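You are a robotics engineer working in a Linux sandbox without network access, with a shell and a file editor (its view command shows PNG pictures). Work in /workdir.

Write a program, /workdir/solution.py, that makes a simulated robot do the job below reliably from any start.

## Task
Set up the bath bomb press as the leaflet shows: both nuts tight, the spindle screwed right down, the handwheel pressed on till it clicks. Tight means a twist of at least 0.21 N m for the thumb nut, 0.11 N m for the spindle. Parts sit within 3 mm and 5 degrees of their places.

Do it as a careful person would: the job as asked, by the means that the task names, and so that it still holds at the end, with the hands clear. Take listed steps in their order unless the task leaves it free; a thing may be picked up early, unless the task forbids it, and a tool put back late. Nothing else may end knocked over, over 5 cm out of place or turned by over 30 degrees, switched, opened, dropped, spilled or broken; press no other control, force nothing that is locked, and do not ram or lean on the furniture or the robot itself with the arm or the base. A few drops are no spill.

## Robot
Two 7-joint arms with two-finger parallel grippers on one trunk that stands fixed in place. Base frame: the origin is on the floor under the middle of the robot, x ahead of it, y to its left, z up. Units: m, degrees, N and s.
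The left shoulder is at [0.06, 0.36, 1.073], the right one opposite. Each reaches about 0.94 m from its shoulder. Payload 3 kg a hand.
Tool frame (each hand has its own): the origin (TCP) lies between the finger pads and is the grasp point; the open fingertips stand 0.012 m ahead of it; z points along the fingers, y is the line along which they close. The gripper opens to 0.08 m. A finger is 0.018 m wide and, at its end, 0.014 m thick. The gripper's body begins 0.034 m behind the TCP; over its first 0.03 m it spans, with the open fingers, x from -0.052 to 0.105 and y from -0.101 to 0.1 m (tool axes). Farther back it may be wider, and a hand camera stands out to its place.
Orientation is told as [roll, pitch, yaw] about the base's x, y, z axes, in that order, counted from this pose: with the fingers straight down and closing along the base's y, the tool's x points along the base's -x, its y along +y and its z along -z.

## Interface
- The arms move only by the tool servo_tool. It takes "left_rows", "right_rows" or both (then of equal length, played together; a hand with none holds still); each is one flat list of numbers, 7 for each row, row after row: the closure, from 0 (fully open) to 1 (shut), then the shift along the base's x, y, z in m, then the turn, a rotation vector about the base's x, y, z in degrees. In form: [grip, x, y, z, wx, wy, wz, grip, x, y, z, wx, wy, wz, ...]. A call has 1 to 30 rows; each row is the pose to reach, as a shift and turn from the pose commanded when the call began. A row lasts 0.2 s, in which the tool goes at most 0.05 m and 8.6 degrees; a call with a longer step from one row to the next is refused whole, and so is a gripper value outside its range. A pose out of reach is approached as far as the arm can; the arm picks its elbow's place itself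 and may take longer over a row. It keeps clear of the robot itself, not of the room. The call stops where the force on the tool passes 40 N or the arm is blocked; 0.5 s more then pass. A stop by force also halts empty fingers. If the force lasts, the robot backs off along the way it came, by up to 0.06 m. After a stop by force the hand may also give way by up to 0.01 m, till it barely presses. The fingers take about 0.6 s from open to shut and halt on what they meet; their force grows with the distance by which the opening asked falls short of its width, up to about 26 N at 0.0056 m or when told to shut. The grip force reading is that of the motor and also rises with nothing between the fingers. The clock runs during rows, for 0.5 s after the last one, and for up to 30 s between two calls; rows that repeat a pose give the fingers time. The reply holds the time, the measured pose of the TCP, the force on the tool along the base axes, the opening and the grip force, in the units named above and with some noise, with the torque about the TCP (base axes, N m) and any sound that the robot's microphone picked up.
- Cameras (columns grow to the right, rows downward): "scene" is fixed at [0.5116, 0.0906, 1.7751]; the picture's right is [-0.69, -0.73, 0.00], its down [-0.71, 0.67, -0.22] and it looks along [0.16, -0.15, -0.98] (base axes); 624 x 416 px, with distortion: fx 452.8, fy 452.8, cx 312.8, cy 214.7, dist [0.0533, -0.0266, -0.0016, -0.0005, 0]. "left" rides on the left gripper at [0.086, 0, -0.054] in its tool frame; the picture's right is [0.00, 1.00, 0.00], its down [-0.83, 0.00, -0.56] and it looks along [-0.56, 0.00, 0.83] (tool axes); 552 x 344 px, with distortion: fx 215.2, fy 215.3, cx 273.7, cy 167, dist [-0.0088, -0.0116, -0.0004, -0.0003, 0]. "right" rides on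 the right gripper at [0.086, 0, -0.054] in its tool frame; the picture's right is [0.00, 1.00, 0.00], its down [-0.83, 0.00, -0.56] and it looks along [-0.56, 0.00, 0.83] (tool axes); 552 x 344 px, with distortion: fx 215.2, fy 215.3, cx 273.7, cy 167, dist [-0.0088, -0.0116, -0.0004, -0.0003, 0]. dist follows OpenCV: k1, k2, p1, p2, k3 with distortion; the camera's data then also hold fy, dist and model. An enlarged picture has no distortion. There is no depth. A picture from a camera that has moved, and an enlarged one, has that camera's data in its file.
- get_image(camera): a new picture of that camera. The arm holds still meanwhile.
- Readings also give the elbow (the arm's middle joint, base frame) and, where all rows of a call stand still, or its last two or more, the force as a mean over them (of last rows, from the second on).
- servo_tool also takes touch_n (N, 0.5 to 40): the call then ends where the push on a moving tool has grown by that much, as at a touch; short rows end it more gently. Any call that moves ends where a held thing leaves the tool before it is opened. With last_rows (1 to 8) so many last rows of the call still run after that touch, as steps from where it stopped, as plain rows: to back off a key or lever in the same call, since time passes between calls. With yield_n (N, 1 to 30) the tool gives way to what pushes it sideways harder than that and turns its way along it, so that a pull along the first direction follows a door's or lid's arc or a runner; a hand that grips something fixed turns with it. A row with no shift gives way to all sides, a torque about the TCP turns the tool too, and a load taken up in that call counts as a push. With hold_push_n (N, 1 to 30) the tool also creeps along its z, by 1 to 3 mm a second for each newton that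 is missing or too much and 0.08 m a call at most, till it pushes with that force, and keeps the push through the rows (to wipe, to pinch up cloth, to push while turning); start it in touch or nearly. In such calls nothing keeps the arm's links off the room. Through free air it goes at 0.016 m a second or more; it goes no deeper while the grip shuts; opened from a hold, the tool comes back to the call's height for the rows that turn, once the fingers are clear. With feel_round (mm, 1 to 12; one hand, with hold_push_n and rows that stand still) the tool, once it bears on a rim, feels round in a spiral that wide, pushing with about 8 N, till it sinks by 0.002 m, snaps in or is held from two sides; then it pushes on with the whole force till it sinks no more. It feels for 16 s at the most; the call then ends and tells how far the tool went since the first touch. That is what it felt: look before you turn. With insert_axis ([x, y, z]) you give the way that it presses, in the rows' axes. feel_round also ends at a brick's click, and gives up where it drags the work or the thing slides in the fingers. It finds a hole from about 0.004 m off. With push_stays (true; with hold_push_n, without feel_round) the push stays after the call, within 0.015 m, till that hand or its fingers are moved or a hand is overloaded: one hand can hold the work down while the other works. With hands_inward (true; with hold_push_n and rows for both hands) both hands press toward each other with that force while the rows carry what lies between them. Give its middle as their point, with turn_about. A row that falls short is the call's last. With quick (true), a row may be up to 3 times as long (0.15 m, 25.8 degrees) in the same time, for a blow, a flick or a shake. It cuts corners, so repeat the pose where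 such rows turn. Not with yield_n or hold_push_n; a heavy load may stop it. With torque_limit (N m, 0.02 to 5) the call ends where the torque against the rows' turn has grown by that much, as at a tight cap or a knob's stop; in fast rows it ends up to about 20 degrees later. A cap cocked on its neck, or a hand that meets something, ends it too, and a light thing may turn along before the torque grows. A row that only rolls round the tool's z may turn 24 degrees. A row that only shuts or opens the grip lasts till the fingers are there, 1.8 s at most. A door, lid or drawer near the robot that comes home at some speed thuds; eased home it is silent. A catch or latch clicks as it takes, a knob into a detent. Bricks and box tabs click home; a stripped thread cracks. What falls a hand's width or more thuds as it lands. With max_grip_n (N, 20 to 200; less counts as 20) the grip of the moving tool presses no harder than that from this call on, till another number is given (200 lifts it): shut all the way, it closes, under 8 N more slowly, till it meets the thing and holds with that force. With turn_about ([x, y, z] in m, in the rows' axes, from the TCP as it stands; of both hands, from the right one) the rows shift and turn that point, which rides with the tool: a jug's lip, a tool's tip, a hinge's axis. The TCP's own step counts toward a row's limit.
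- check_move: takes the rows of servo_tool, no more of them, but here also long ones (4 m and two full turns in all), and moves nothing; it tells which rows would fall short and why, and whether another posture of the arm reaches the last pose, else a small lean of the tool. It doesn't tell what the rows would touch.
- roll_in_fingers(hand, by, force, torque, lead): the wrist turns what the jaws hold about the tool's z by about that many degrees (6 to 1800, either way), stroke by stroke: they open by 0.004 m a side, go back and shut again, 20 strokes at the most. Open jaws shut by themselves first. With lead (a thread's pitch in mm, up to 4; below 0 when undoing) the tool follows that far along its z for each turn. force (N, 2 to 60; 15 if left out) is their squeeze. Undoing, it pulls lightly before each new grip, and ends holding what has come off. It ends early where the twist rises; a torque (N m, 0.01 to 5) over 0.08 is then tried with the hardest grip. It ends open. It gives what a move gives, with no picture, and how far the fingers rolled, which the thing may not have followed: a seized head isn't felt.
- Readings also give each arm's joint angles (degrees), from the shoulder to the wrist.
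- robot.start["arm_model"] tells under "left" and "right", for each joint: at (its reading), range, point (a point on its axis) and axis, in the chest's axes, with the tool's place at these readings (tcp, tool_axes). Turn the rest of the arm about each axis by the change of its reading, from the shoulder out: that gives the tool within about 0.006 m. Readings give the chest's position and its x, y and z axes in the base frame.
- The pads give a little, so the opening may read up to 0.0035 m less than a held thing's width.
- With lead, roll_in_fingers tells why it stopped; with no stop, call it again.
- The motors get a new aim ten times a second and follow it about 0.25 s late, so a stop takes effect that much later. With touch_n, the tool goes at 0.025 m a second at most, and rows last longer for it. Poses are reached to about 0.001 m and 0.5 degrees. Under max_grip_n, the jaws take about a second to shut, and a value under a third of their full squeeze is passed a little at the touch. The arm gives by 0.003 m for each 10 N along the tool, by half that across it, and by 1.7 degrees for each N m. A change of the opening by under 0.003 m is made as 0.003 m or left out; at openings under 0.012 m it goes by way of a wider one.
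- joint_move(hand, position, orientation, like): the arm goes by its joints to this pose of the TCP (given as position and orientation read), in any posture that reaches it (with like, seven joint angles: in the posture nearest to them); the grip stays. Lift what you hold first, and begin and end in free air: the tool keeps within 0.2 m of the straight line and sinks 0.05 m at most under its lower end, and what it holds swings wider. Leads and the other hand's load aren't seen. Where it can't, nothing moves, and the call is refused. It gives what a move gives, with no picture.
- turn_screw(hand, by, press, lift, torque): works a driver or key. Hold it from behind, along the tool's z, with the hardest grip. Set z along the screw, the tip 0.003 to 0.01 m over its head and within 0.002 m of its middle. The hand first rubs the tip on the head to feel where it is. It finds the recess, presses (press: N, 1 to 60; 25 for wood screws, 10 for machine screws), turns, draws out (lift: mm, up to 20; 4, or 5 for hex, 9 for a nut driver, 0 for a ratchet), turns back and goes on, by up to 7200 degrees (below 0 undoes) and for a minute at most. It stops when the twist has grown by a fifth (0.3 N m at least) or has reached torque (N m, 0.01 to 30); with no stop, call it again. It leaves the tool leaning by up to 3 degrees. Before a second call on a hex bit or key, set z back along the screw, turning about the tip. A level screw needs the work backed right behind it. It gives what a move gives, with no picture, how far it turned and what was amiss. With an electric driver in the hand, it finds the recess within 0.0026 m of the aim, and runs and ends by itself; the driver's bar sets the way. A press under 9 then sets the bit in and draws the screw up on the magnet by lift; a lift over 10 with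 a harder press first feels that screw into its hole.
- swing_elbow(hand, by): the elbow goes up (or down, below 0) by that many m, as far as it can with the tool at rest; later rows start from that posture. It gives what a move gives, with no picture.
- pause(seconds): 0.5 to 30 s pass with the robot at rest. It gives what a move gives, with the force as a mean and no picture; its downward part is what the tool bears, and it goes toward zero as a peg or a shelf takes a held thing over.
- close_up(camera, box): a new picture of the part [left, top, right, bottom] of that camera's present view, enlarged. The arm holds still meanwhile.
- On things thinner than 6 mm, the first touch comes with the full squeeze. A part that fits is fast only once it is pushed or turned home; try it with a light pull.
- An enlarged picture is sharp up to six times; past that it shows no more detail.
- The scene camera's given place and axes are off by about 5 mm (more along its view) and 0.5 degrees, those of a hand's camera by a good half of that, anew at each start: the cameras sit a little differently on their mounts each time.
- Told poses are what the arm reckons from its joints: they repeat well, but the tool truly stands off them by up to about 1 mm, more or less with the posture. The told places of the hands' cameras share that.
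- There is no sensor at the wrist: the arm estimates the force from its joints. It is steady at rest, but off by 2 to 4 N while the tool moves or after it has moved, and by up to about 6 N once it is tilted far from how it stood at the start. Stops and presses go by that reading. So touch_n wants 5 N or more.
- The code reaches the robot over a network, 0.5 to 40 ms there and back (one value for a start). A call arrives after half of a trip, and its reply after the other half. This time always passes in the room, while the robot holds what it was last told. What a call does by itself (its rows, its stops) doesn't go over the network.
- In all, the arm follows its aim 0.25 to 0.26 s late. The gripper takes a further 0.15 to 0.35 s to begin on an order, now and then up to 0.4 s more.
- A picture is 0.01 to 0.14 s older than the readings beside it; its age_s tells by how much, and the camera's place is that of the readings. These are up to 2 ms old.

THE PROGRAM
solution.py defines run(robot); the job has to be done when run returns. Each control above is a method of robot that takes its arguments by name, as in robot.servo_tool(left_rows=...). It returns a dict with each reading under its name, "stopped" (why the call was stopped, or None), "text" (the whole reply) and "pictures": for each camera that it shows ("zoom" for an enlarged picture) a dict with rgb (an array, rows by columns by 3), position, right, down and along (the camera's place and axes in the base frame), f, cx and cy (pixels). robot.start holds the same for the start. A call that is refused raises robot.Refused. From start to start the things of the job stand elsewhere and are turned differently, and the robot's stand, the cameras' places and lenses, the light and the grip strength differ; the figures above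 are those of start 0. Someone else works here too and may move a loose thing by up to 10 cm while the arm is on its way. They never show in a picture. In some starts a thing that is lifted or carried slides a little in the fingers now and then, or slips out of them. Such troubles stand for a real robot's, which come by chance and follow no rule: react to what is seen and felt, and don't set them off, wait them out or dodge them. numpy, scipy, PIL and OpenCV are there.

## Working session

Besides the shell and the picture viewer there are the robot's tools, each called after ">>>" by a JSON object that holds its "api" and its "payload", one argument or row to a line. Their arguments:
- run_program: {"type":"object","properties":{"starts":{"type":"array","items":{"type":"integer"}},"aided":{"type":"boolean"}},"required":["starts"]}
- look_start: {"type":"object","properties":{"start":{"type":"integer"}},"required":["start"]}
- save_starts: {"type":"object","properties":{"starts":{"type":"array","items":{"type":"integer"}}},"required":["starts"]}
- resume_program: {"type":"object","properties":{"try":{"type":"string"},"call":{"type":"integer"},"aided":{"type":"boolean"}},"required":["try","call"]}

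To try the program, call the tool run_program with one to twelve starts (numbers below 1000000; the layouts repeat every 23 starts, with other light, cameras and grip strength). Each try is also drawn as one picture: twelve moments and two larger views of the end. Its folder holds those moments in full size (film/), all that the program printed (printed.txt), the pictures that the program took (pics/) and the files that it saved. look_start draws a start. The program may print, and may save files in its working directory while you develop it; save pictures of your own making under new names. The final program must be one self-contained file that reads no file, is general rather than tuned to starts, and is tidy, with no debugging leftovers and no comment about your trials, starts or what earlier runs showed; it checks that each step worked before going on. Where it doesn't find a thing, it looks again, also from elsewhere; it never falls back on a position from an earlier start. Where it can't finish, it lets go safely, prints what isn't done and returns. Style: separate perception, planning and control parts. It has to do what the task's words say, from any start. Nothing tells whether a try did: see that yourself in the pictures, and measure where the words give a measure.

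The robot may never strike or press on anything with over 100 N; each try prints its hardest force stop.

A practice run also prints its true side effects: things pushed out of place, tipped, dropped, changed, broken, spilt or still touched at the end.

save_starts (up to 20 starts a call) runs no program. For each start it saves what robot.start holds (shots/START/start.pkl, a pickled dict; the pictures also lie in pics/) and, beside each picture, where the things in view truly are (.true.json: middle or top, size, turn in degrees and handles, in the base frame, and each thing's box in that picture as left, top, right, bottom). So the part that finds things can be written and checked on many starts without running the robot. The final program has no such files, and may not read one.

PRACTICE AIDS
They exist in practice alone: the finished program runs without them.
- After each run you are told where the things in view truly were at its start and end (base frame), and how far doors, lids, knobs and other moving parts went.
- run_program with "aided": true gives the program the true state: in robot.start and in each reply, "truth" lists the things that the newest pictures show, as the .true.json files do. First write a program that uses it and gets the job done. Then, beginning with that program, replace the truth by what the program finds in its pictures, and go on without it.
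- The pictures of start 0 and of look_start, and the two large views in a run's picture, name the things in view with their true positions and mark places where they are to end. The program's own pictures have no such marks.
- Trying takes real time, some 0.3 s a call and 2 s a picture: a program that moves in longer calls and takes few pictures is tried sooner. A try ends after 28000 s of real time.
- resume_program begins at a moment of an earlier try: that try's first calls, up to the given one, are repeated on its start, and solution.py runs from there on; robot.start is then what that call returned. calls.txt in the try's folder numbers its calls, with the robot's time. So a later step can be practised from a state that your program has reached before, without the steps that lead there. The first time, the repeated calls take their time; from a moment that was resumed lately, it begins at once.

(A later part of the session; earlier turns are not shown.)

>>> {"api": "run_program", "payload": {
  "starts": [1,3,8,11],
  "aided": true
}}

```text
start 1: the program ran to its end; ended at 736 s after 446 calls; force stops 0; side effects: pressed on panel door leaf with the arm or base; picture: runs/031_start1/film.png
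truly, at the start (base frame, m): press stand middle [0.74, 0.152, 0.822], turned -2.0 degrees; pink mold cup middle [0.596, 0.292, 0.756], turned 67.0 degrees; mold sleeve middle [0.699, 0.504, 0.776], turned 82.0 degrees; purple plunger middle [0.854, 0.264, 0.787], turned -35.0 degrees; crossbar middle [0.758, -0.175, 0.768], turned -90.0 degrees; thumb nut middle [0.606, -0.154, 0.747], turned 4.0 degrees; thumb nut middle [0.611, -0.201, 0.747], turned 168.0 degrees; spindle middle [0.87, -0.092, 0.764], turned 14.0 degrees; black handwheel middle [0.838, -0.23, 0.763], turned -90.0 degrees; parts board middle [0.758, 0.375, 0.745], turned -90.0 degrees; parts board middle [0.758, -0.175, 0.765], turned -90.0 degrees
truly, at the end (base frame, m): press stand middle [0.709, 0.112, 0.822], turned 10.0 degrees; pink mold cup middle [0.709, 0.113, 0.77], turned 81.0 degrees; mold sleeve middle [0.709, 0.113, 0.789], turned -24.0 degrees; purple plunger middle [0.709, 0.113, 0.823], turned -50.0 degrees; crossbar middle [0.709, 0.138, 0.873], turned -10.0 degrees; thumb nut middle [0.606, -0.154, 0.747], turned 4.0 degrees; thumb nut middle [0.611, -0.201, 0.747], turned 168.0 degrees; spindle middle [0.865, -0.074, 0.764], turned 104.0 degrees; black handwheel middle [0.838, -0.23, 0.763], turned -90.0 degrees
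truly, parts that move: door turns from 0 (shut) to 100 (open) degrees: 0 at the start, 0 to 0 on the way, 0 at the end
Trouble: the press is not where it was.
Trouble: the crossbar is nowhere to be seen.
Trouble: the right arm stopped: stopped in row 9 (right hand): the arm was blocked (forearm on something outside); the commanded pose is now the measured one.
Trouble: the right arm stopped: stopped in row 3 (right hand): the arm was blocked (forearm on something outside); the commanded pose is now the measured one.
Trouble: the right arm stopped: stopped in row 3 (right hand): the arm was blocked; the commanded pose is now the measured one.
Trouble: the right arm stopped: stopped in row 3 (right hand): the arm was blocked (forearm on something outside); the commanded pose is now the measured one.
Trouble: the right arm stopped: stopped in row 3 (right hand): the arm was blocked (forearm on something outside); the commanded pose is now the measured one.
Trouble: the right arm stopped: stopped in row 3 (right hand): the arm was blocked; the commanded pose is now the measured one.
Trouble: the right arm stopped: stopped in row 3 (right hand): the arm was blocked; the commanded pose is now the measured one.
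Trouble: the right arm stopped: stopped in row 3 (right hand): the arm was blocked; the commanded pose is now the measured one.
Not done: crossbar on the posts, first thumb nut tight, second thumb nut tight, spindle screwed down, handwheel pressed on.

start 3: the program ran to its end; ended at 1039 s after 570 calls; force stops 0; side effects: none; picture: runs/031_start3/film.png
truly, at the start (base frame, m): press stand middle [0.794, -0.083, 0.822], turned -97.0 degrees; pink mold cup middle [0.668, 0.08, 0.756], turned -132.0 degrees; mold sleeve middle [0.76, 0.216, 0.779], turned 150.0 degrees; purple plunger middle [0.881, 0.125, 0.787], turned -90.0 degrees; crossbar middle [0.802, -0.394, 0.768], turned -100.0 degrees; thumb nut middle [0.712, -0.308, 0.757], turned -120.0 degrees; thumb nut middle [0.688, -0.393, 0.757], turned -33.0 degrees; spindle middle [0.942, -0.38, 0.755], turned 39.0 degrees; black handwheel middle [0.852, -0.492, 0.763], turned -57.0 degrees
truly, at the end (base frame, m): press stand middle [0.717, -0.071, 0.822], turned -97.0 degrees; pink mold cup middle [0.716, -0.071, 0.77], turned -158.0 degrees; mold sleeve middle [0.716, -0.07, 0.789], turned 129.0 degrees; purple plunger middle [0.716, -0.07, 0.823], turned -139.0 degrees; crossbar middle [0.716, -0.072, 0.883], turned -97.0 degrees; thumb nut middle [0.725, 0.0, 0.902], turned -93.0 degrees; thumb nut middle [0.708, -0.143, 0.902], turned -5.0 degrees; spindle middle [0.716, -0.072, 0.902], turned -157.0 degrees; black handwheel middle [0.716, -0.072, 0.936], turned -15.0 degrees
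Trouble: the handwheel slipped out of the fingers.
The press is set up.

start 8: the program ran to its end; ended at 1169 s after 706 calls; force stops 0; side effects: none; picture: runs/031_start8/film.png
truly, at the start (base frame, m): press stand middle [0.748, 0.088, 0.822], turned 176.0 degrees; pink mold cup middle [0.631, 0.272, 0.766], turned 51.0 degrees; mold sleeve middle [0.829, 0.452, 0.779], turned 129.0 degrees; purple plunger middle [0.88, 0.274, 0.782], turned -162.0 degrees; crossbar middle [0.767, -0.189, 0.768], turned -73.0 degrees; thumb nut middle [0.627, -0.223, 0.747], turned -111.0 degrees; thumb nut middle [0.706, -0.222, 0.757], turned 50.0 degrees; spindle middle [0.844, -0.16, 0.764], turned 128.0 degrees; black handwheel middle [0.855, -0.25, 0.763], turned -99.0 degrees; parts board middle [0.74, 0.374, 0.745], turned -87.0 degrees; parts board middle [0.767, -0.189, 0.765], turned -73.0 degrees
truly, at the end (base frame, m): press stand middle [0.685, 0.024, 0.822], turned 176.0 degrees; pink mold cup middle [0.685, 0.023, 0.77], turned 30.0 degrees; mold sleeve middle [0.685, 0.023, 0.789], turned 98.0 degrees; purple plunger middle [0.685, 0.023, 0.823], turned 137.0 degrees; crossbar middle [0.685, 0.023, 0.883], turned 176.0 degrees; thumb nut middle [0.613, 0.029, 0.902], turned -96.0 degrees; thumb nut middle [0.757, 0.018, 0.902], turned 62.0 degrees; spindle middle [0.685, 0.023, 0.902], turned -37.0 degrees; black handwheel middle [0.685, 0.023, 0.936], turned 39.0 degrees; door middle [0.05, -0.572, 0.999], turned to 0.0 degrees (shut 0.0, open 100.0)
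truly, parts that move: door turns from 0 (shut) to 100 (open) degrees: 0 at the start, 0 to 0 on the way, 0 at the end
Trouble: the handwheel slipped out of the fingers.
Trouble: the handwheel slipped out of the fingers.
Trouble: the handwheel is not on its guide.
Trouble: there is no clear path for the right arm.
The press is set up.

start 11: the program ran to its end; ended at 952 s after 523 calls; force stops 0; side effects: none; picture: runs/031_start11/film.png
truly, at the start (base frame, m): press stand middle [0.746, -0.008, 0.822], turned -52.0 degrees; pink mold cup middle [0.741, 0.219, 0.766], turned -40.0 degrees; mold sleeve middle [0.852, 0.393, 0.779], turned 79.0 degrees; purple plunger middle [0.896, 0.167, 0.782], turned -59.0 degrees; crossbar middle [0.758, -0.275, 0.768], turned -90.0 degrees; thumb nut middle [0.625, -0.199, 0.749], turned -28.0 degrees; thumb nut middle [0.608, -0.308, 0.747], turned 91.0 degrees; spindle middle [0.885, -0.245, 0.755], turned -50.0 degrees; black handwheel middle [0.827, -0.367, 0.763], turned 145.0 degrees; parts board middle [0.783, 0.283, 0.745], turned -93.0 degrees; parts board middle [0.758, -0.275, 0.765], turned -90.0 degrees
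truly, at the end (base frame, m): press stand middle [0.729, -0.021, 0.822], turned -53.0 degrees; pink mold cup middle [0.729, -0.021, 0.77], turned -27.0 degrees; mold sleeve middle [0.729, -0.02, 0.789], turned 93.0 degrees; purple plunger middle [0.729, -0.02, 0.823], turned 7.0 degrees; crossbar middle [0.729, -0.022, 0.883], turned -52.0 degrees; thumb nut middle [0.773, -0.078, 0.902], turned 111.0 degrees; thumb nut middle [0.685, 0.036, 0.902], turned 172.0 degrees; spindle middle [0.729, -0.022, 0.902], turned -4.0 degrees; black handwheel middle [0.729, -0.022, 0.936], turned 165.0 degrees
Trouble: the sleeve slipped out of the fingers.
Trouble: the sleeve slipped out of the fingers.
The press is set up.
```

```bash
cd /workdir && cat runs/031_start1/log.txt | cut -c1-220 | tail -150
```

```text
  410/ 365 #247     take p [ 0.7583 -0.1748  0.7713] lean 7.5 open 0.0298 bottom 20.4
  420/ 382 #252     creep touched False p [0.7118 0.1052 0.9312] lean 7.6 open 0.0298 bottom 180.3 short [ 0.1 -0.2 -0.3]
  420/ 383 #253    refine in measure_grip stand [0.7117 0.1065 0.8228] t0 ERR [-0.3  2.5  0.8] t0 by [-0.   1.5 -0. ] e0.00 c1.00 n0 o254 
  420/ 383 #253    refine in grown crossbar [0.7111 0.1054 0.928 ] t0 ERR [-0.9  0.4  0. ] t0 by [-0.5  0.3 -0.5] e0.80 c0.71 n170 o255 
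  420/ 383 #253    refine in grown crossbar [0.712  0.1051 0.9253] t0 ERR [ 0.   0.1 -2.7] t0 by [-0.   0.  -0.3] e0.61 c0.95 n170 o256 
  420/ 383 #253    refine in grown crossbar [0.7016 0.1051 0.9276] t33 ERR [-10.4   0.1  -0.4] t0 by [0.5 0.  0.4] e0.43 c0.38 n134 o257 
  420/ 383 #253    refine in grown crossbar [0.718  0.1052 0.936 ] t30 ERR [6.  0.2 8. ] t0 by [-0.5 -0.1 -0.1] e0.37 c0.85 n124 o258 
  420/ 383 #253    gauge crossbar [0.7111 0.1054 0.928 ] t0 ERR [-0.9  0.4  0. ] t0 e0.80 c0.71 n170 slid [-0.6 -0.3  0.4] [-0.  -0.2 -0. ] o259
  424/ 390 #257      . servo_tool {'touch_n': 8} stopped in row 4 (right hand): force changed by as much as was asked; cp now lies on the row's line, as far along as the tool got
  424/ 390 #257     creep touched True p [0.7129 0.1069 0.9164] lean 7.6 open 0.0298 bottom 165.0 short [ -0.5  -0.7 -33. ]
  428/ 403 #258      . servo_tool {'hold_push_n': 10, 'insert_axis': [0, 0, -1], 'feel_round': 3} the right tool went since the first touch: [-0.0001, -0.0014, -0.0113] | stopped in row 15 (right hand): it sank and bears
  428/ 403 #258     push p [0.7131 0.1055 0.9051] lean 1.5 open 0.0298 bottom 153.9
  430/ 411 #260    refine in measure_grip stand [0.7117 0.1078 0.8228] t0 ERR [ -0.3   5.8 -26.2] t0 by [-0.   2.8 -0. ] e0.57 c1.00 n41 o260 
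  430/ 411 #260    refine in grown crossbar [0.7109 0.1064 0.9285] t6 ERR [-2.1  0.4 -0.5] t9 by [-1.  -0.  -0.3] e0.63 c0.68 n170 o261 
  430/ 411 #260    refine in grown crossbar [0.711  0.1063 0.9266] t6 ERR [-2.   0.3 -2.4] t9 by [-1.  -0.1  0.8] e0.61 c0.81 n170 o262 
  430/ 412 #260    refine in grown crossbar [0.701  0.1065 0.9286] t26 ERR [-12.    0.5  -0.4] t9 by [-0.6 -0.   0.2] e0.49 c0.38 n134 o263 
  430/ 412 #260    refine in grown crossbar [0.7161 0.1064 0.936 ] t36 ERR [3.1 0.4 7. ] t9 by [-0.3 -0.   0.2] e0.40 c0.88 n126 o264 
  430/ 412 #260    gauge crossbar [0.7109 0.1064 0.9285] t6 ERR [-2.1  0.4 -0.5] t9 e0.64 c0.68 n170 slid [-1.   0.1  0.3] [-0.   0.1 -0. ] o265
  435/ 425 #264      . servo_tool {'touch_n': 8} stopped in row 5 (right hand): force changed by as much as was asked; cp now lies on the row's line, as far along as the tool got
  435/ 425 #264     creep touched True p [0.714  0.1083 0.9144] lean 7.4 open 0.0298 bottom 162.7 short [ -0.7  -0.6 -30.7]
  452/ 480 #265      . servo_tool {'hold_push_n': 10, 'insert_axis': [0, 0, -1], 'feel_round': 3} the right tool went since the first touch: [-0.0051, 0.0031, 0.0002]
  452/ 480 #265     push p [0.7087 0.1114 0.9146] lean 6.8 open 0.0298 bottom 162.9
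  454/ 488 #268    refine in measure_grip stand [0.7117 0.105  0.8228] t0 ERR [  3.7   5.  -17.2] t6 by [-0. -0.  0.] e0.12 c0.50 n45 o266 
  454/ 488 #268 PRINT Trouble: the press is not where it was.
  461/ 513 #272      . servo_tool {'touch_n': 7} stopped in row 13 (right hand): force changed by as much as was asked; cp now lies on the row's line, as far along as the tool got
  461/ 513 #272     creep touched True p [0.7091 0.1122 0.9227] lean 6.8 open 0.0298 bottom 171.0 short [  -1.1   -0.2 -164. ]
  486/ 532 #285    refine in grown stand [0.7097 0.1068 0.8228] t0 ERR [ 0.7 -5.2  0.8] t0 by [-2.   1.7  0. ] e0.30 c0.72 n258 o267 
  486/ 532 #285    refine in grown stand [0.7203 0.108  0.8228] t0 ERR [11.3 -4.   0.8] t0 by [0.6 2.9 0. ] e0.27 c0.66 n261 o268 
  486/ 532 #285    refine in grown stand [0.7041 0.1057 0.8228] t0 ERR [-4.9 -6.3  0.8] t0 by [ 0.4  0.7 -0. ] e0.25 c0.70 n282 o269 
  486/ 532 #285    refine in grown stand [0.7095 0.1156 0.8228] t0 ERR [0.5 3.6 0.8] t0 by [-2.3  2.5 -0. ] e0.49 c0.65 n288 o270 
  486/ 532 #285    refine in grown stand [0.7102 0.0993 0.8228] t0 ERR [  1.2 -12.7   0.8] t0 by [-1.5  2.2 -0. ] e0.30 c0.80 n218 o271 
  486/ 532 #285    refine in grown stand [0.7102 0.1055 0.8228] t0 ERR [ 1.2 -6.5  0.8] t0 by [-1.5  0.4  0. ] e0.25 c0.64 n258 o272 
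  486/ 532 #285    refine in grown stand [0.7197 0.1039 0.8228] t0 ERR [10.7 -8.1  0.8] t0 by [-0.  -1.1 -0. ] e0.19 c0.61 n248 o273 
  486/ 532 #285    refine in grown stand [0.704  0.1087 0.8228] t0 ERR [-5.  -3.3  0.8] t0 by [0.3 3.7 0. ] e0.25 c0.69 n297 o274 
  486/ 532 #285    refine in grown stand [0.7098 0.1138 0.8228] t0 ERR [0.8 1.8 0.8] t0 by [-1.9  0.8  0. ] e0.27 c0.51 n288 o275 
  486/ 532 #285    refine in grown stand [0.7101 0.0999 0.8228] t0 ERR [  1.1 -12.1   0.8] t0 by [-1.7  2.9 -0. ] e0.31 c0.73 n228 o276 
  486/ 532 #285    refine in grown stand [0.709  0.1127 0.8228] t0 ERR [0.  0.7 0.8] t0 by [-2.7  7.7 -0. ] e0.63 c0.79 n276 o277 
  486/ 532 #285    refine in grown stand [0.7161 0.1083 0.8228] t0 ERR [ 7.1 -3.7  0.8] t0 by [-3.6  3.3  0. ] e0.28 c0.74 n258 o278 
  486/ 533 #285    refine in grown stand [0.703  0.1101 0.8228] t0 ERR [-6.  -1.9  0.8] t0 by [-0.7  5.1  0. ] e0.29 c0.75 n281 o279 
  486/ 533 #285    refine in grown stand [0.709  0.1127 0.8228] t0 ERR [0.  0.7 0.8] t0 by [-2.7 -0.3 -0. ] e0.63 c0.76 n277 o280 
  486/ 533 #285    refine in grown stand [0.7095 0.0996 0.8228] t0 ERR [  0.5 -12.4   0.8] t0 by [-2.2  2.6  0. ] e0.23 c0.85 n212 o281 
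  486/ 533 #285    refit True stand [0.709  0.1127 0.8228] t0 ERR [0.  0.7 0.8] t0 e0.67 c0.72 n566 o282
  486/ 533 #285   find_stand fitted 3
  496/ 539 #291    refine in grown crossbar [0.7068 0.1133 0.9215] t11 ERR [ -2.2 -24.7  48.5] t10 by [-0.6  0.8  2.4] e0.22 c0.41 n205 o283 
  496/ 539 #291    refine in grown crossbar [0.711  0.1133 0.9209] t14 ERR [  2.  -24.7  47.9] t10 by [0.5 0.9 1.7] e0.24 c0.43 n205 o284 
  496/ 539 #291    refine in grown crossbar [0.7049 0.114  0.9196] t2 ERR [ -4.1 -24.   46.6] t10 by [0.4 1.6 0.4] e0.22 c0.37 n211 o285 
  496/ 540 #291    refine in grown crossbar [0.7065 0.1158 0.9202] t13 ERR [ -2.5 -22.2  47.2] t10 by [-0.9  0.4  1. ] e0.30 c0.38 n205 o286 
  496/ 540 #291    refine in grown crossbar [0.706  0.1097 0.9178] t4 ERR [ -3.  -28.3  44.8] t10 by [-1.5  0.2 -1.4] e0.15 c0.47 n211 o287 
  496/ 540 #291    refit False crossbar [0.7075 0.1124 0.9192] t1 ERR [ -1.5 -25.6  46.2] t10 e0.24 c0.21 n409 o288
  496/ 540 #291   sits False [ 1.7161 35.9778 13.4075]
  503/ 545 #296    refine in grown crossbar [0.7105 0.114  0.9221] t13 ERR [  1.5 -24.   49.1] t10 by [3.  1.6 2.9] e0.19 c0.03 n205 o289 
  503/ 545 #296    refine in grown crossbar [0.6691 0.1471 0.7728] t11 ERR [ -39.9    9.1 -100.2] t10 by [-3.   1.7 -3. ] e0.22 c1.00 n205 o290 
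  503/ 545 #296    refine in grown crossbar [0.7167 0.0891 0.7647] t12 ERR [   7.7  -48.9 -108.3] t10 by [-1.6  0.8  3.2] e0.16 c1.00 n64 o291 
  503/ 545 #296    refine in grown crossbar [0.7015 0.142  0.7694] t12 ERR [  -7.5    4.  -103.6] t10 by [-3.1  0.2 -2.8] e0.17 c1.00 n165 o292 
  503/ 545 #296    refine in grown crossbar [0.686  0.0933 0.7688] t10 ERR [ -23.   -44.7 -104.2] t10 by [-2.3  0.6  3.3] e0.10 c0.90 n103 o293 
  503/ 545 #296    refine in grown crossbar [0.7384 0.1259 0.7684] t11 ERR [  29.4  -12.1 -104.6] t10 by [-0.6  0.3 -0.6] e0.08 c0.62 n170 o294 
  503/ 545 #296    find crossbar None e0.18 c0.97 n255 o295
  519/ 558 #305    refine in grown crossbar [0.7149 0.0975 0.7553] t6 ERR [   5.9  -40.5 -117.7] t10 by [1.  3.8 1.9] e0.24 c0.97 n59 o296 
  519/ 558 #305    refine in grown crossbar [0.687  0.0922 0.7508] t6 ERR [ -22.   -45.8 -122.2] t10 by [ 0.3  1.  -2.3] e0.22 c0.54 n115 o297 
  519/ 558 #305    refine in grown crossbar [0.6885 0.1479 0.7633] t11 ERR [ -20.5    9.9 -109.7] t10 by [-1.4  1.1 -3.9] e0.26 c0.92 n149 o298 
  519/ 558 #305    refine in grown crossbar [0.7237 0.1611 0.7726] t4 ERR [  14.7   23.1 -100.4] t10 by [ 0.3  1.1 -0.4] e0.19 c0.66 n178 o299 
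  519/ 558 #305    refine in grown crossbar [0.6634 0.1    0.7678] t12 ERR [ -45.6  -38.  -105.2] t10 by [1.  2.4 0.7] e0.22 c0.56 n111 o300 
  519/ 558 #305    find crossbar None e0.18 c0.99 n200 o301
  535/ 571 #314    refine in grown crossbar [0.7141 0.0784 0.7457] t4 ERR [   5.1  -59.6 -127.3] t10 by [ 1.   0.2 -2.7] e0.15 c1.00 n59 o302 
  535/ 571 #314    refine in grown crossbar [0.7088 0.1334 0.7534] t4 ERR [  -0.2   -4.6 -119.6] t10 by [ 5.2 -0.8  1.3] e0.33 c0.78 n86 o303 
  535/ 571 #314    refine in grown crossbar [0.6573 0.1249 0.7752] t11 ERR [-51.7 -13.1 -97.8] t10 by [-1.2 -0.3  6.5] e0.36 c0.82 n147 o304 
  535/ 571 #314    refine in grown crossbar [0.7298 0.1308 0.7555] t1 ERR [  20.8   -7.2 -117.5] t10 by [-1.7  0.4 -0.4] e0.17 c0.70 n123 o305 
  535/ 571 #314    refine in grown crossbar [0.704  0.0984 0.7706] t12 ERR [  -5.   -39.6 -102.4] t10 by [-0.4  2.2  2.1] e0.24 c0.50 n106 o306 
  535/ 571 #314    find crossbar None e0.21 c0.89 n164 o307
  547/ 580 #322    refine in grown crossbar [0.6946 0.1487 0.7524] t10 ERR [ -14.4   10.7 -120.6] t10 by [-3.6  0.8  0.2] e0.27 c0.98 n145 o308 
  547/ 580 #322    refine in grown crossbar [0.7266 0.1549 0.7531] t16 ERR [  17.6   16.9 -119.9] t10 by [-3.   1.8  2.3] e0.31 c0.79 n147 o309 
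  547/ 580 #322    refine in grown crossbar [0.7647 0.1458 0.7499] t5 ERR [  55.7    7.8 -123.1] t10 by [ 2.9 -1.8 -1.5] e0.23 c0.76 n137 o310 
  547/ 580 #322    refine in grown crossbar [0.648  0.1406 0.7511] t14 ERR [ -61.     2.6 -121.9] t10 by [-2.3 -0.4 -0.7] e0.13 c0.37 n149 o311 
  547/ 580 #322    refine in grown crossbar [0.6824 0.1255 0.7535] t1 ERR [ -26.6  -12.5 -119.5] t10 by [ 0.2 -0.1 -3.5] e0.27 c0.88 n141 o312 
  547/ 580 #322    find crossbar None e0.26 c0.86 n405 o313
  561/ 591 #331    refine in grown crossbar [0.7118 0.0818 0.7527] t7 ERR [   2.8  -56.2 -120.3] t10 by [1.6 0.6 0.9] e0.07 c0.83 n85 o314 
  561/ 591 #331    refine in grown crossbar [0.7398 0.0815 0.7488] t4 ERR [  30.8  -56.5 -124.2] t10 by [-4.  -2.4 -0.4] e0.08 c1.00 n63 o315 
  561/ 591 #331    refine in grown crossbar [0.6179 0.1308 0.7547] t6 ERR [ -91.1   -7.2 -118.3] t10 by [-1.4 -1.7 -3.5] e0.20 c0.11 n172 o316 
  561/ 591 #331    refine in grown crossbar [0.5911 0.1005 0.765 ] t3 ERR [-117.9  -37.5 -108. ] t10 by [-0.6 -3.  -0.3] e0.21 c0.68 n169 o317 
  561/ 591 #331    refine in grown crossbar [0.6815 0.089  0.751 ] t4 ERR [ -27.5  -49.  -122. ] t10 by [ 0.8  1.1 -1.8] e0.22 c0.33 n83 o318 
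  561/ 591 #331    find crossbar None e0.18 c0.95 n278 o319
  574/ 600 #340    refine in grown crossbar [0.6998 0.1517 0.7611] t2 ERR [  -9.2   13.7 -111.9] t10 by [-0.4 -1.6 -1.8] e0.09 c0.57 n89 o320 
  574/ 600 #340    refine in grown crossbar [0.7382 0.1532 0.7519] t17 ERR [  29.2   15.2 -121.1] t10 by [ 0.1 -1.1 -1.2] e0.25 c0.90 n97 o321 
  574/ 600 #340    refine in grown crossbar [0.6759 0.1439 0.7484] t11 ERR [ -33.1    5.9 -124.6] t10 by [ 2.3 -1.8 -2.9] e0.00 c1.00 n0 o322 
  574/ 600 #340    refine in grown crossbar [0.7077 0.1701 0.7683] t7 ERR [  -1.3   32.1 -104.7] t10 by [-1.3  1.4 -0.9] e0.11 c0.82 n131 o323 
  574/ 601 #340    refine in grown crossbar [0.7987 0.1667 0.7476] t2 ERR [  89.7   28.7 -125.4] t10 by [ 0.6  1.6 -0.7] e0.11 c0.52 n163 o324 
  574/ 601 #340    find crossbar None e0.25 c0.71 n204 o325
  586/ 610 #349    refine in grown crossbar [0.7392 0.0795 0.7539] t15 ERR [  30.2  -58.5 -119.1] t10 by [-5.1 -2.1 -1.9] e0.25 c0.55 n102 o326 
  586/ 610 #349    refine in grown crossbar [0.7661 0.0809 0.7479] t9 ERR [  57.1  -57.1 -125.1] t10 by [-3.9 -6.   2.7] e0.12 c0.23 n101 o327 
  586/ 610 #349    refine in grown crossbar [0.6792 0.0682 0.7564] t23 ERR [ -29.8  -69.8 -116.6] t10 by [ 4.5  1.1 -2.6] e0.20 c1.00 n53 o328 
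  586/ 610 #349    refine in grown crossbar [0.7525 0.0822 0.7504] t4 ERR [  43.5  -55.8 -122.6] t10 by [ 1.9 -0.2  1.4] e0.09 c0.45 n117 o329 
  586/ 610 #349    refine in grown crossbar [0.7212 0.0699 0.7564] t10 ERR [  12.2  -68.1 -116.6] t10 by [-0.8  3.5 -0.2] e0.13 c1.00 n48 o330 
  586/ 610 #349    find crossbar None e0.26 c0.72 n414 o331
  602/ 622 #358    find crossbar None  o332
  624/ 637 #375    refine in grown crossbar [ 0.8788 -0.3653  0.7699] t22 ERR [ 169.8 -503.3 -103.1] t10 by [4.2 1.4 0.6] e0.00 c1.00 n0 o333 
  624/ 637 #375    refine in grown crossbar [ 0.8202 -0.3705  0.756 ] t5 ERR [ 111.2 -508.5 -117. ] t10 by [ 0.9 -2.  -2.7] e0.00 c0.00 n6 o334 
  624/ 637 #375    refine in grown crossbar [ 0.8001 -0.3896  0.7658] t10 ERR [  91.1 -527.6 -107.2] t10 by [ 2.2 -0.  -0.3] e0.00 c1.00 n0 o335 
  624/ 637 #375    refine in grown crossbar [ 0.8371 -0.3933  0.7465] t10 ERR [ 128.1 -531.3 -126.5] t10 by [-1.8  0.5  0.4] e0.00 c1.00 n0 o336 
  624/ 637 #375    refine in grown crossbar [ 0.8607 -0.4204  0.7525] t5 ERR [ 151.7 -558.4 -120.5] t10 by [-1.4 -3.4 -2.5] e0.00 c1.00 n0 o337 
  624/ 637 #375    find crossbar None e0.42 c0.52 n216 o338
  644/ 652 #389    find crossbar None  o339
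  664/ 666 #404    refine in grown crossbar [ 0.9442 -0.3601  0.7586] t0 ERR [ 235.2 -498.1 -114.4] t10 by [-0.   1.2 -0.5] e0.18 c0.90 n211 o340 
  664/ 666 #404    refine in grown crossbar [ 0.9145 -0.3632  0.7598] t1 ERR [ 205.5 -501.2 -113.2] t10 by [-1.6  1.8  1.7] e0.24 c0.80 n200 o341 
  664/ 666 #404    refine in grown crossbar [ 0.9478 -0.3975  0.7516] t12 ERR [ 238.8 -535.5 -121.4] t10 by [-0.1  0.5  1.6] e0.11 c0.94 n203 o342 
  664/ 666 #404    refine in grown crossbar [ 0.981  -0.3674  0.754 ] t3 ERR [ 272.  -505.4 -119. ] t10 by [ 1.3 -0.3 -0.9] e0.18 c0.92 n211 o343 
  664/ 667 #404    refine in grown crossbar [ 0.9115 -0.4146  0.7507] t2 ERR [ 202.5 -552.6 -122.3] t10 by [ 0.5  0.5 -1. ] e0.12 c1.00 n65 o344 
  664/ 667 #404    find crossbar None e0.27 c0.84 n581 o345
  684/ 680 #416    refine in grown crossbar [ 0.8587 -0.3772  0.7745] t6 ERR [ 149.7 -515.2  -98.5] t10 by [ 0.4  1.  -0.9] e0.12 c0.52 n189 o346 
  684/ 680 #416    refine in grown crossbar [ 0.8258 -0.3701  0.7714] t14 ERR [ 116.8 -508.1 -101.6] t10 by [-0.8  1.7  0.5] e0.16 c0.50 n202 o347 
  684/ 680 #416    refine in grown crossbar [ 0.882  -0.4028  0.7574] t3 ERR [ 173.  -540.8 -115.6] t10 by [ 1.7 -0.9 -2. ] e0.19 c0.60 n199 o348 
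  684/ 680 #416    refine in grown crossbar [ 0.8257 -0.3687  0.777 ] t3 ERR [ 116.7 -506.7  -96. ] t10 by [ 1.1 -1.3 -0.7] e0.14 c0.44 n211 o349 
  684/ 680 #416    refine in grown crossbar [ 0.8541 -0.387   0.7635] t7 ERR [ 145.1 -525.  -109.5] t10 by [-1.5 -0.4 -0.2] e0.13 c0.61 n174 o350 
  684/ 680 #416    find crossbar None e0.31 c0.53 n611 o351
  692/ 687 #423    refine in grown crossbar [ 0.9164 -0.4063  0.7512] t7 ERR [ 207.4 -544.3 -121.8] t10 by [ 1.7 -0.3 -1.6] e0.26 c0.93 n176 o352 
  692/ 687 #423    refine in grown crossbar [ 0.9509 -0.4149  0.7178] t2 ERR [ 241.9 -552.9 -155.2] t10 by [ 2.  -1.2 -2.8] e0.23 c0.92 n176 o353 
  692/ 687 #423    refine in grown crossbar [ 0.9164 -0.3634  0.761 ] t1 ERR [ 207.4 -501.4 -112. ] t10 by [0.1 4.4 3.4] e0.35 c0.86 n189 o354 
  692/ 687 #423    refine in grown crossbar [ 0.9488 -0.3597  0.7588] t3 ERR [ 239.8 -497.7 -114.2] t10 by [ 1.5  1.2 -0.2] e0.29 c0.85 n169 o355 
  692/ 687 #423    refine in grown crossbar [ 0.9468 -0.3901  0.739 ] t6 ERR [ 237.8 -528.1 -134. ] t10 by [ 1.2 -0.8 -1.5] e0.20 c0.72 n203 o356 
  692/ 687 #423    find crossbar None e0.30 c0.84 n603 o357
  692/ 687 #423 PRINT Trouble: the crossbar is nowhere to be seen.
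  701/ 693 #427   ELBOW [0.0879, -0.4199, 1.393] [0.5467, -0.3728, 1.0703]
  701/ 693 #427      . servo_tool {} the right forearm leant on something, up to 143 N | hardest press of base, trunk or arm so far: 128 N | stopped in row 9 (right hand): the arm was blocked (forearm on something outsid
  701/ 693 #427 PRINT Trouble: the right arm stopped: stopped in row 9 (right hand): the arm was blocked (forearm on something outside); the commanded pose is now the measured one.
  703/ 694 #428      . pause {'seconds': 1} hardest press of base, trunk or arm so far: 128 N
  704/ 694 #429      . pause {'seconds': 1} hardest press of base, trunk or arm so far: 128 N
  706/ 696 #430      . servo_tool {} the right forearm leant on something, up to 73 N | hardest press of base, trunk or arm so far: 128 N | stopped in row 3 (right hand): the arm was blocked (forearm on something outside
  706/ 696 #430 PRINT Trouble: the right arm stopped: stopped in row 3 (right hand): the arm was blocked (forearm on something outside); the commanded pose is now the measured one.
  708/ 696 #431      . pause {'seconds': 1} hardest press of base, trunk or arm so far: 128 N
  709/ 697 #432      . pause {'seconds': 1} hardest press of base, trunk or arm so far: 128 N
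  713/ 700 #433      . servo_tool {} the right forearm leant on something, up to 246 N | hardest press of base, trunk or arm so far: 226 N | stopped in row 3 (right hand): the arm was blocked; cp is now the measured one
  713/ 700 #433 PRINT Trouble: the right arm stopped: stopped in row 3 (right hand): the arm was blocked; the commanded pose is now the measured one.
  715/ 701 #434      . servo_tool {} the right forearm leant on something, up to 71 N | hardest press of base, trunk or arm so far: 226 N | stopped in row 3 (right hand): the arm was blocked (forearm on something outside
  715/ 701 #434 PRINT Trouble: the right arm stopped: stopped in row 3 (right hand): the arm was blocked (forearm on something outside); the commanded pose is now the measured one.
  716/ 702 #435      . pause {'seconds': 1} hardest press of base, trunk or arm so far: 226 N
  718/ 702 #436      . pause {'seconds': 1} hardest press of base, trunk or arm so far: 226 N
  720/ 704 #437      . servo_tool {} the right forearm leant on something, up to 99 N | hardest press of base, trunk or arm so far: 226 N | stopped in row 3 (right hand): the arm was blocked (forearm on something outside
  720/ 704 #437 PRINT Trouble: the right arm stopped: stopped in row 3 (right hand): the arm was blocked (forearm on something outside); the commanded pose is now the measured one.
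  721/ 705 #438      . pause {'seconds': 1} hardest press of base, trunk or arm so far: 226 N
  723/ 705 #439      . pause {'seconds': 1} hardest press of base, trunk or arm so far: 226 N
  725/ 707 #440      . servo_tool {} the right forearm leant on something, up to 52 N | hardest press of base, trunk or arm so far: 226 N | stopped in row 3 (right hand): the arm was blocked; cp is now the measured one
  725/ 707 #440 PRINT Trouble: the right arm stopped: stopped in row 3 (right hand): the arm was blocked; the commanded pose is now the measured one.
  727/ 708 #441      . pause {'seconds': 1} hardest press of base, trunk or arm so far: 226 N
  728/ 709 #442      . pause {'seconds': 1} hardest press of base, trunk or arm so far: 226 N
  731/ 710 #443      . servo_tool {} the right forearm leant on something, up to 52 N | hardest press of base, trunk or arm so far: 226 N | stopped in row 3 (right hand): the arm was blocked; cp is now the measured one
  731/ 710 #443 PRINT Trouble: the right arm stopped: stopped in row 3 (right hand): the arm was blocked; the commanded pose is now the measured one.
  732/ 711 #444      . pause {'seconds': 1} hardest press of base, trunk or arm so far: 226 N
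  734/ 712 #445      . pause {'seconds': 1} hardest press of base, trunk or arm so far: 226 N
  736/ 714 #446      . servo_tool {} the right forearm leant on something, up to 72 N | hardest press of base, trunk or arm so far: 226 N | stopped in row 3 (right hand): the arm was blocked; cp is now the measured one
  736/ 714 #446 PRINT Trouble: the right arm stopped: stopped in row 3 (right hand): the arm was blocked; the commanded pose is now the measured one.
  736/ 714 #446 PRINT Not done: crossbar on the posts, first thumb nut tight, second thumb nut tight, spindle screwed down, handwheel pressed on.
```

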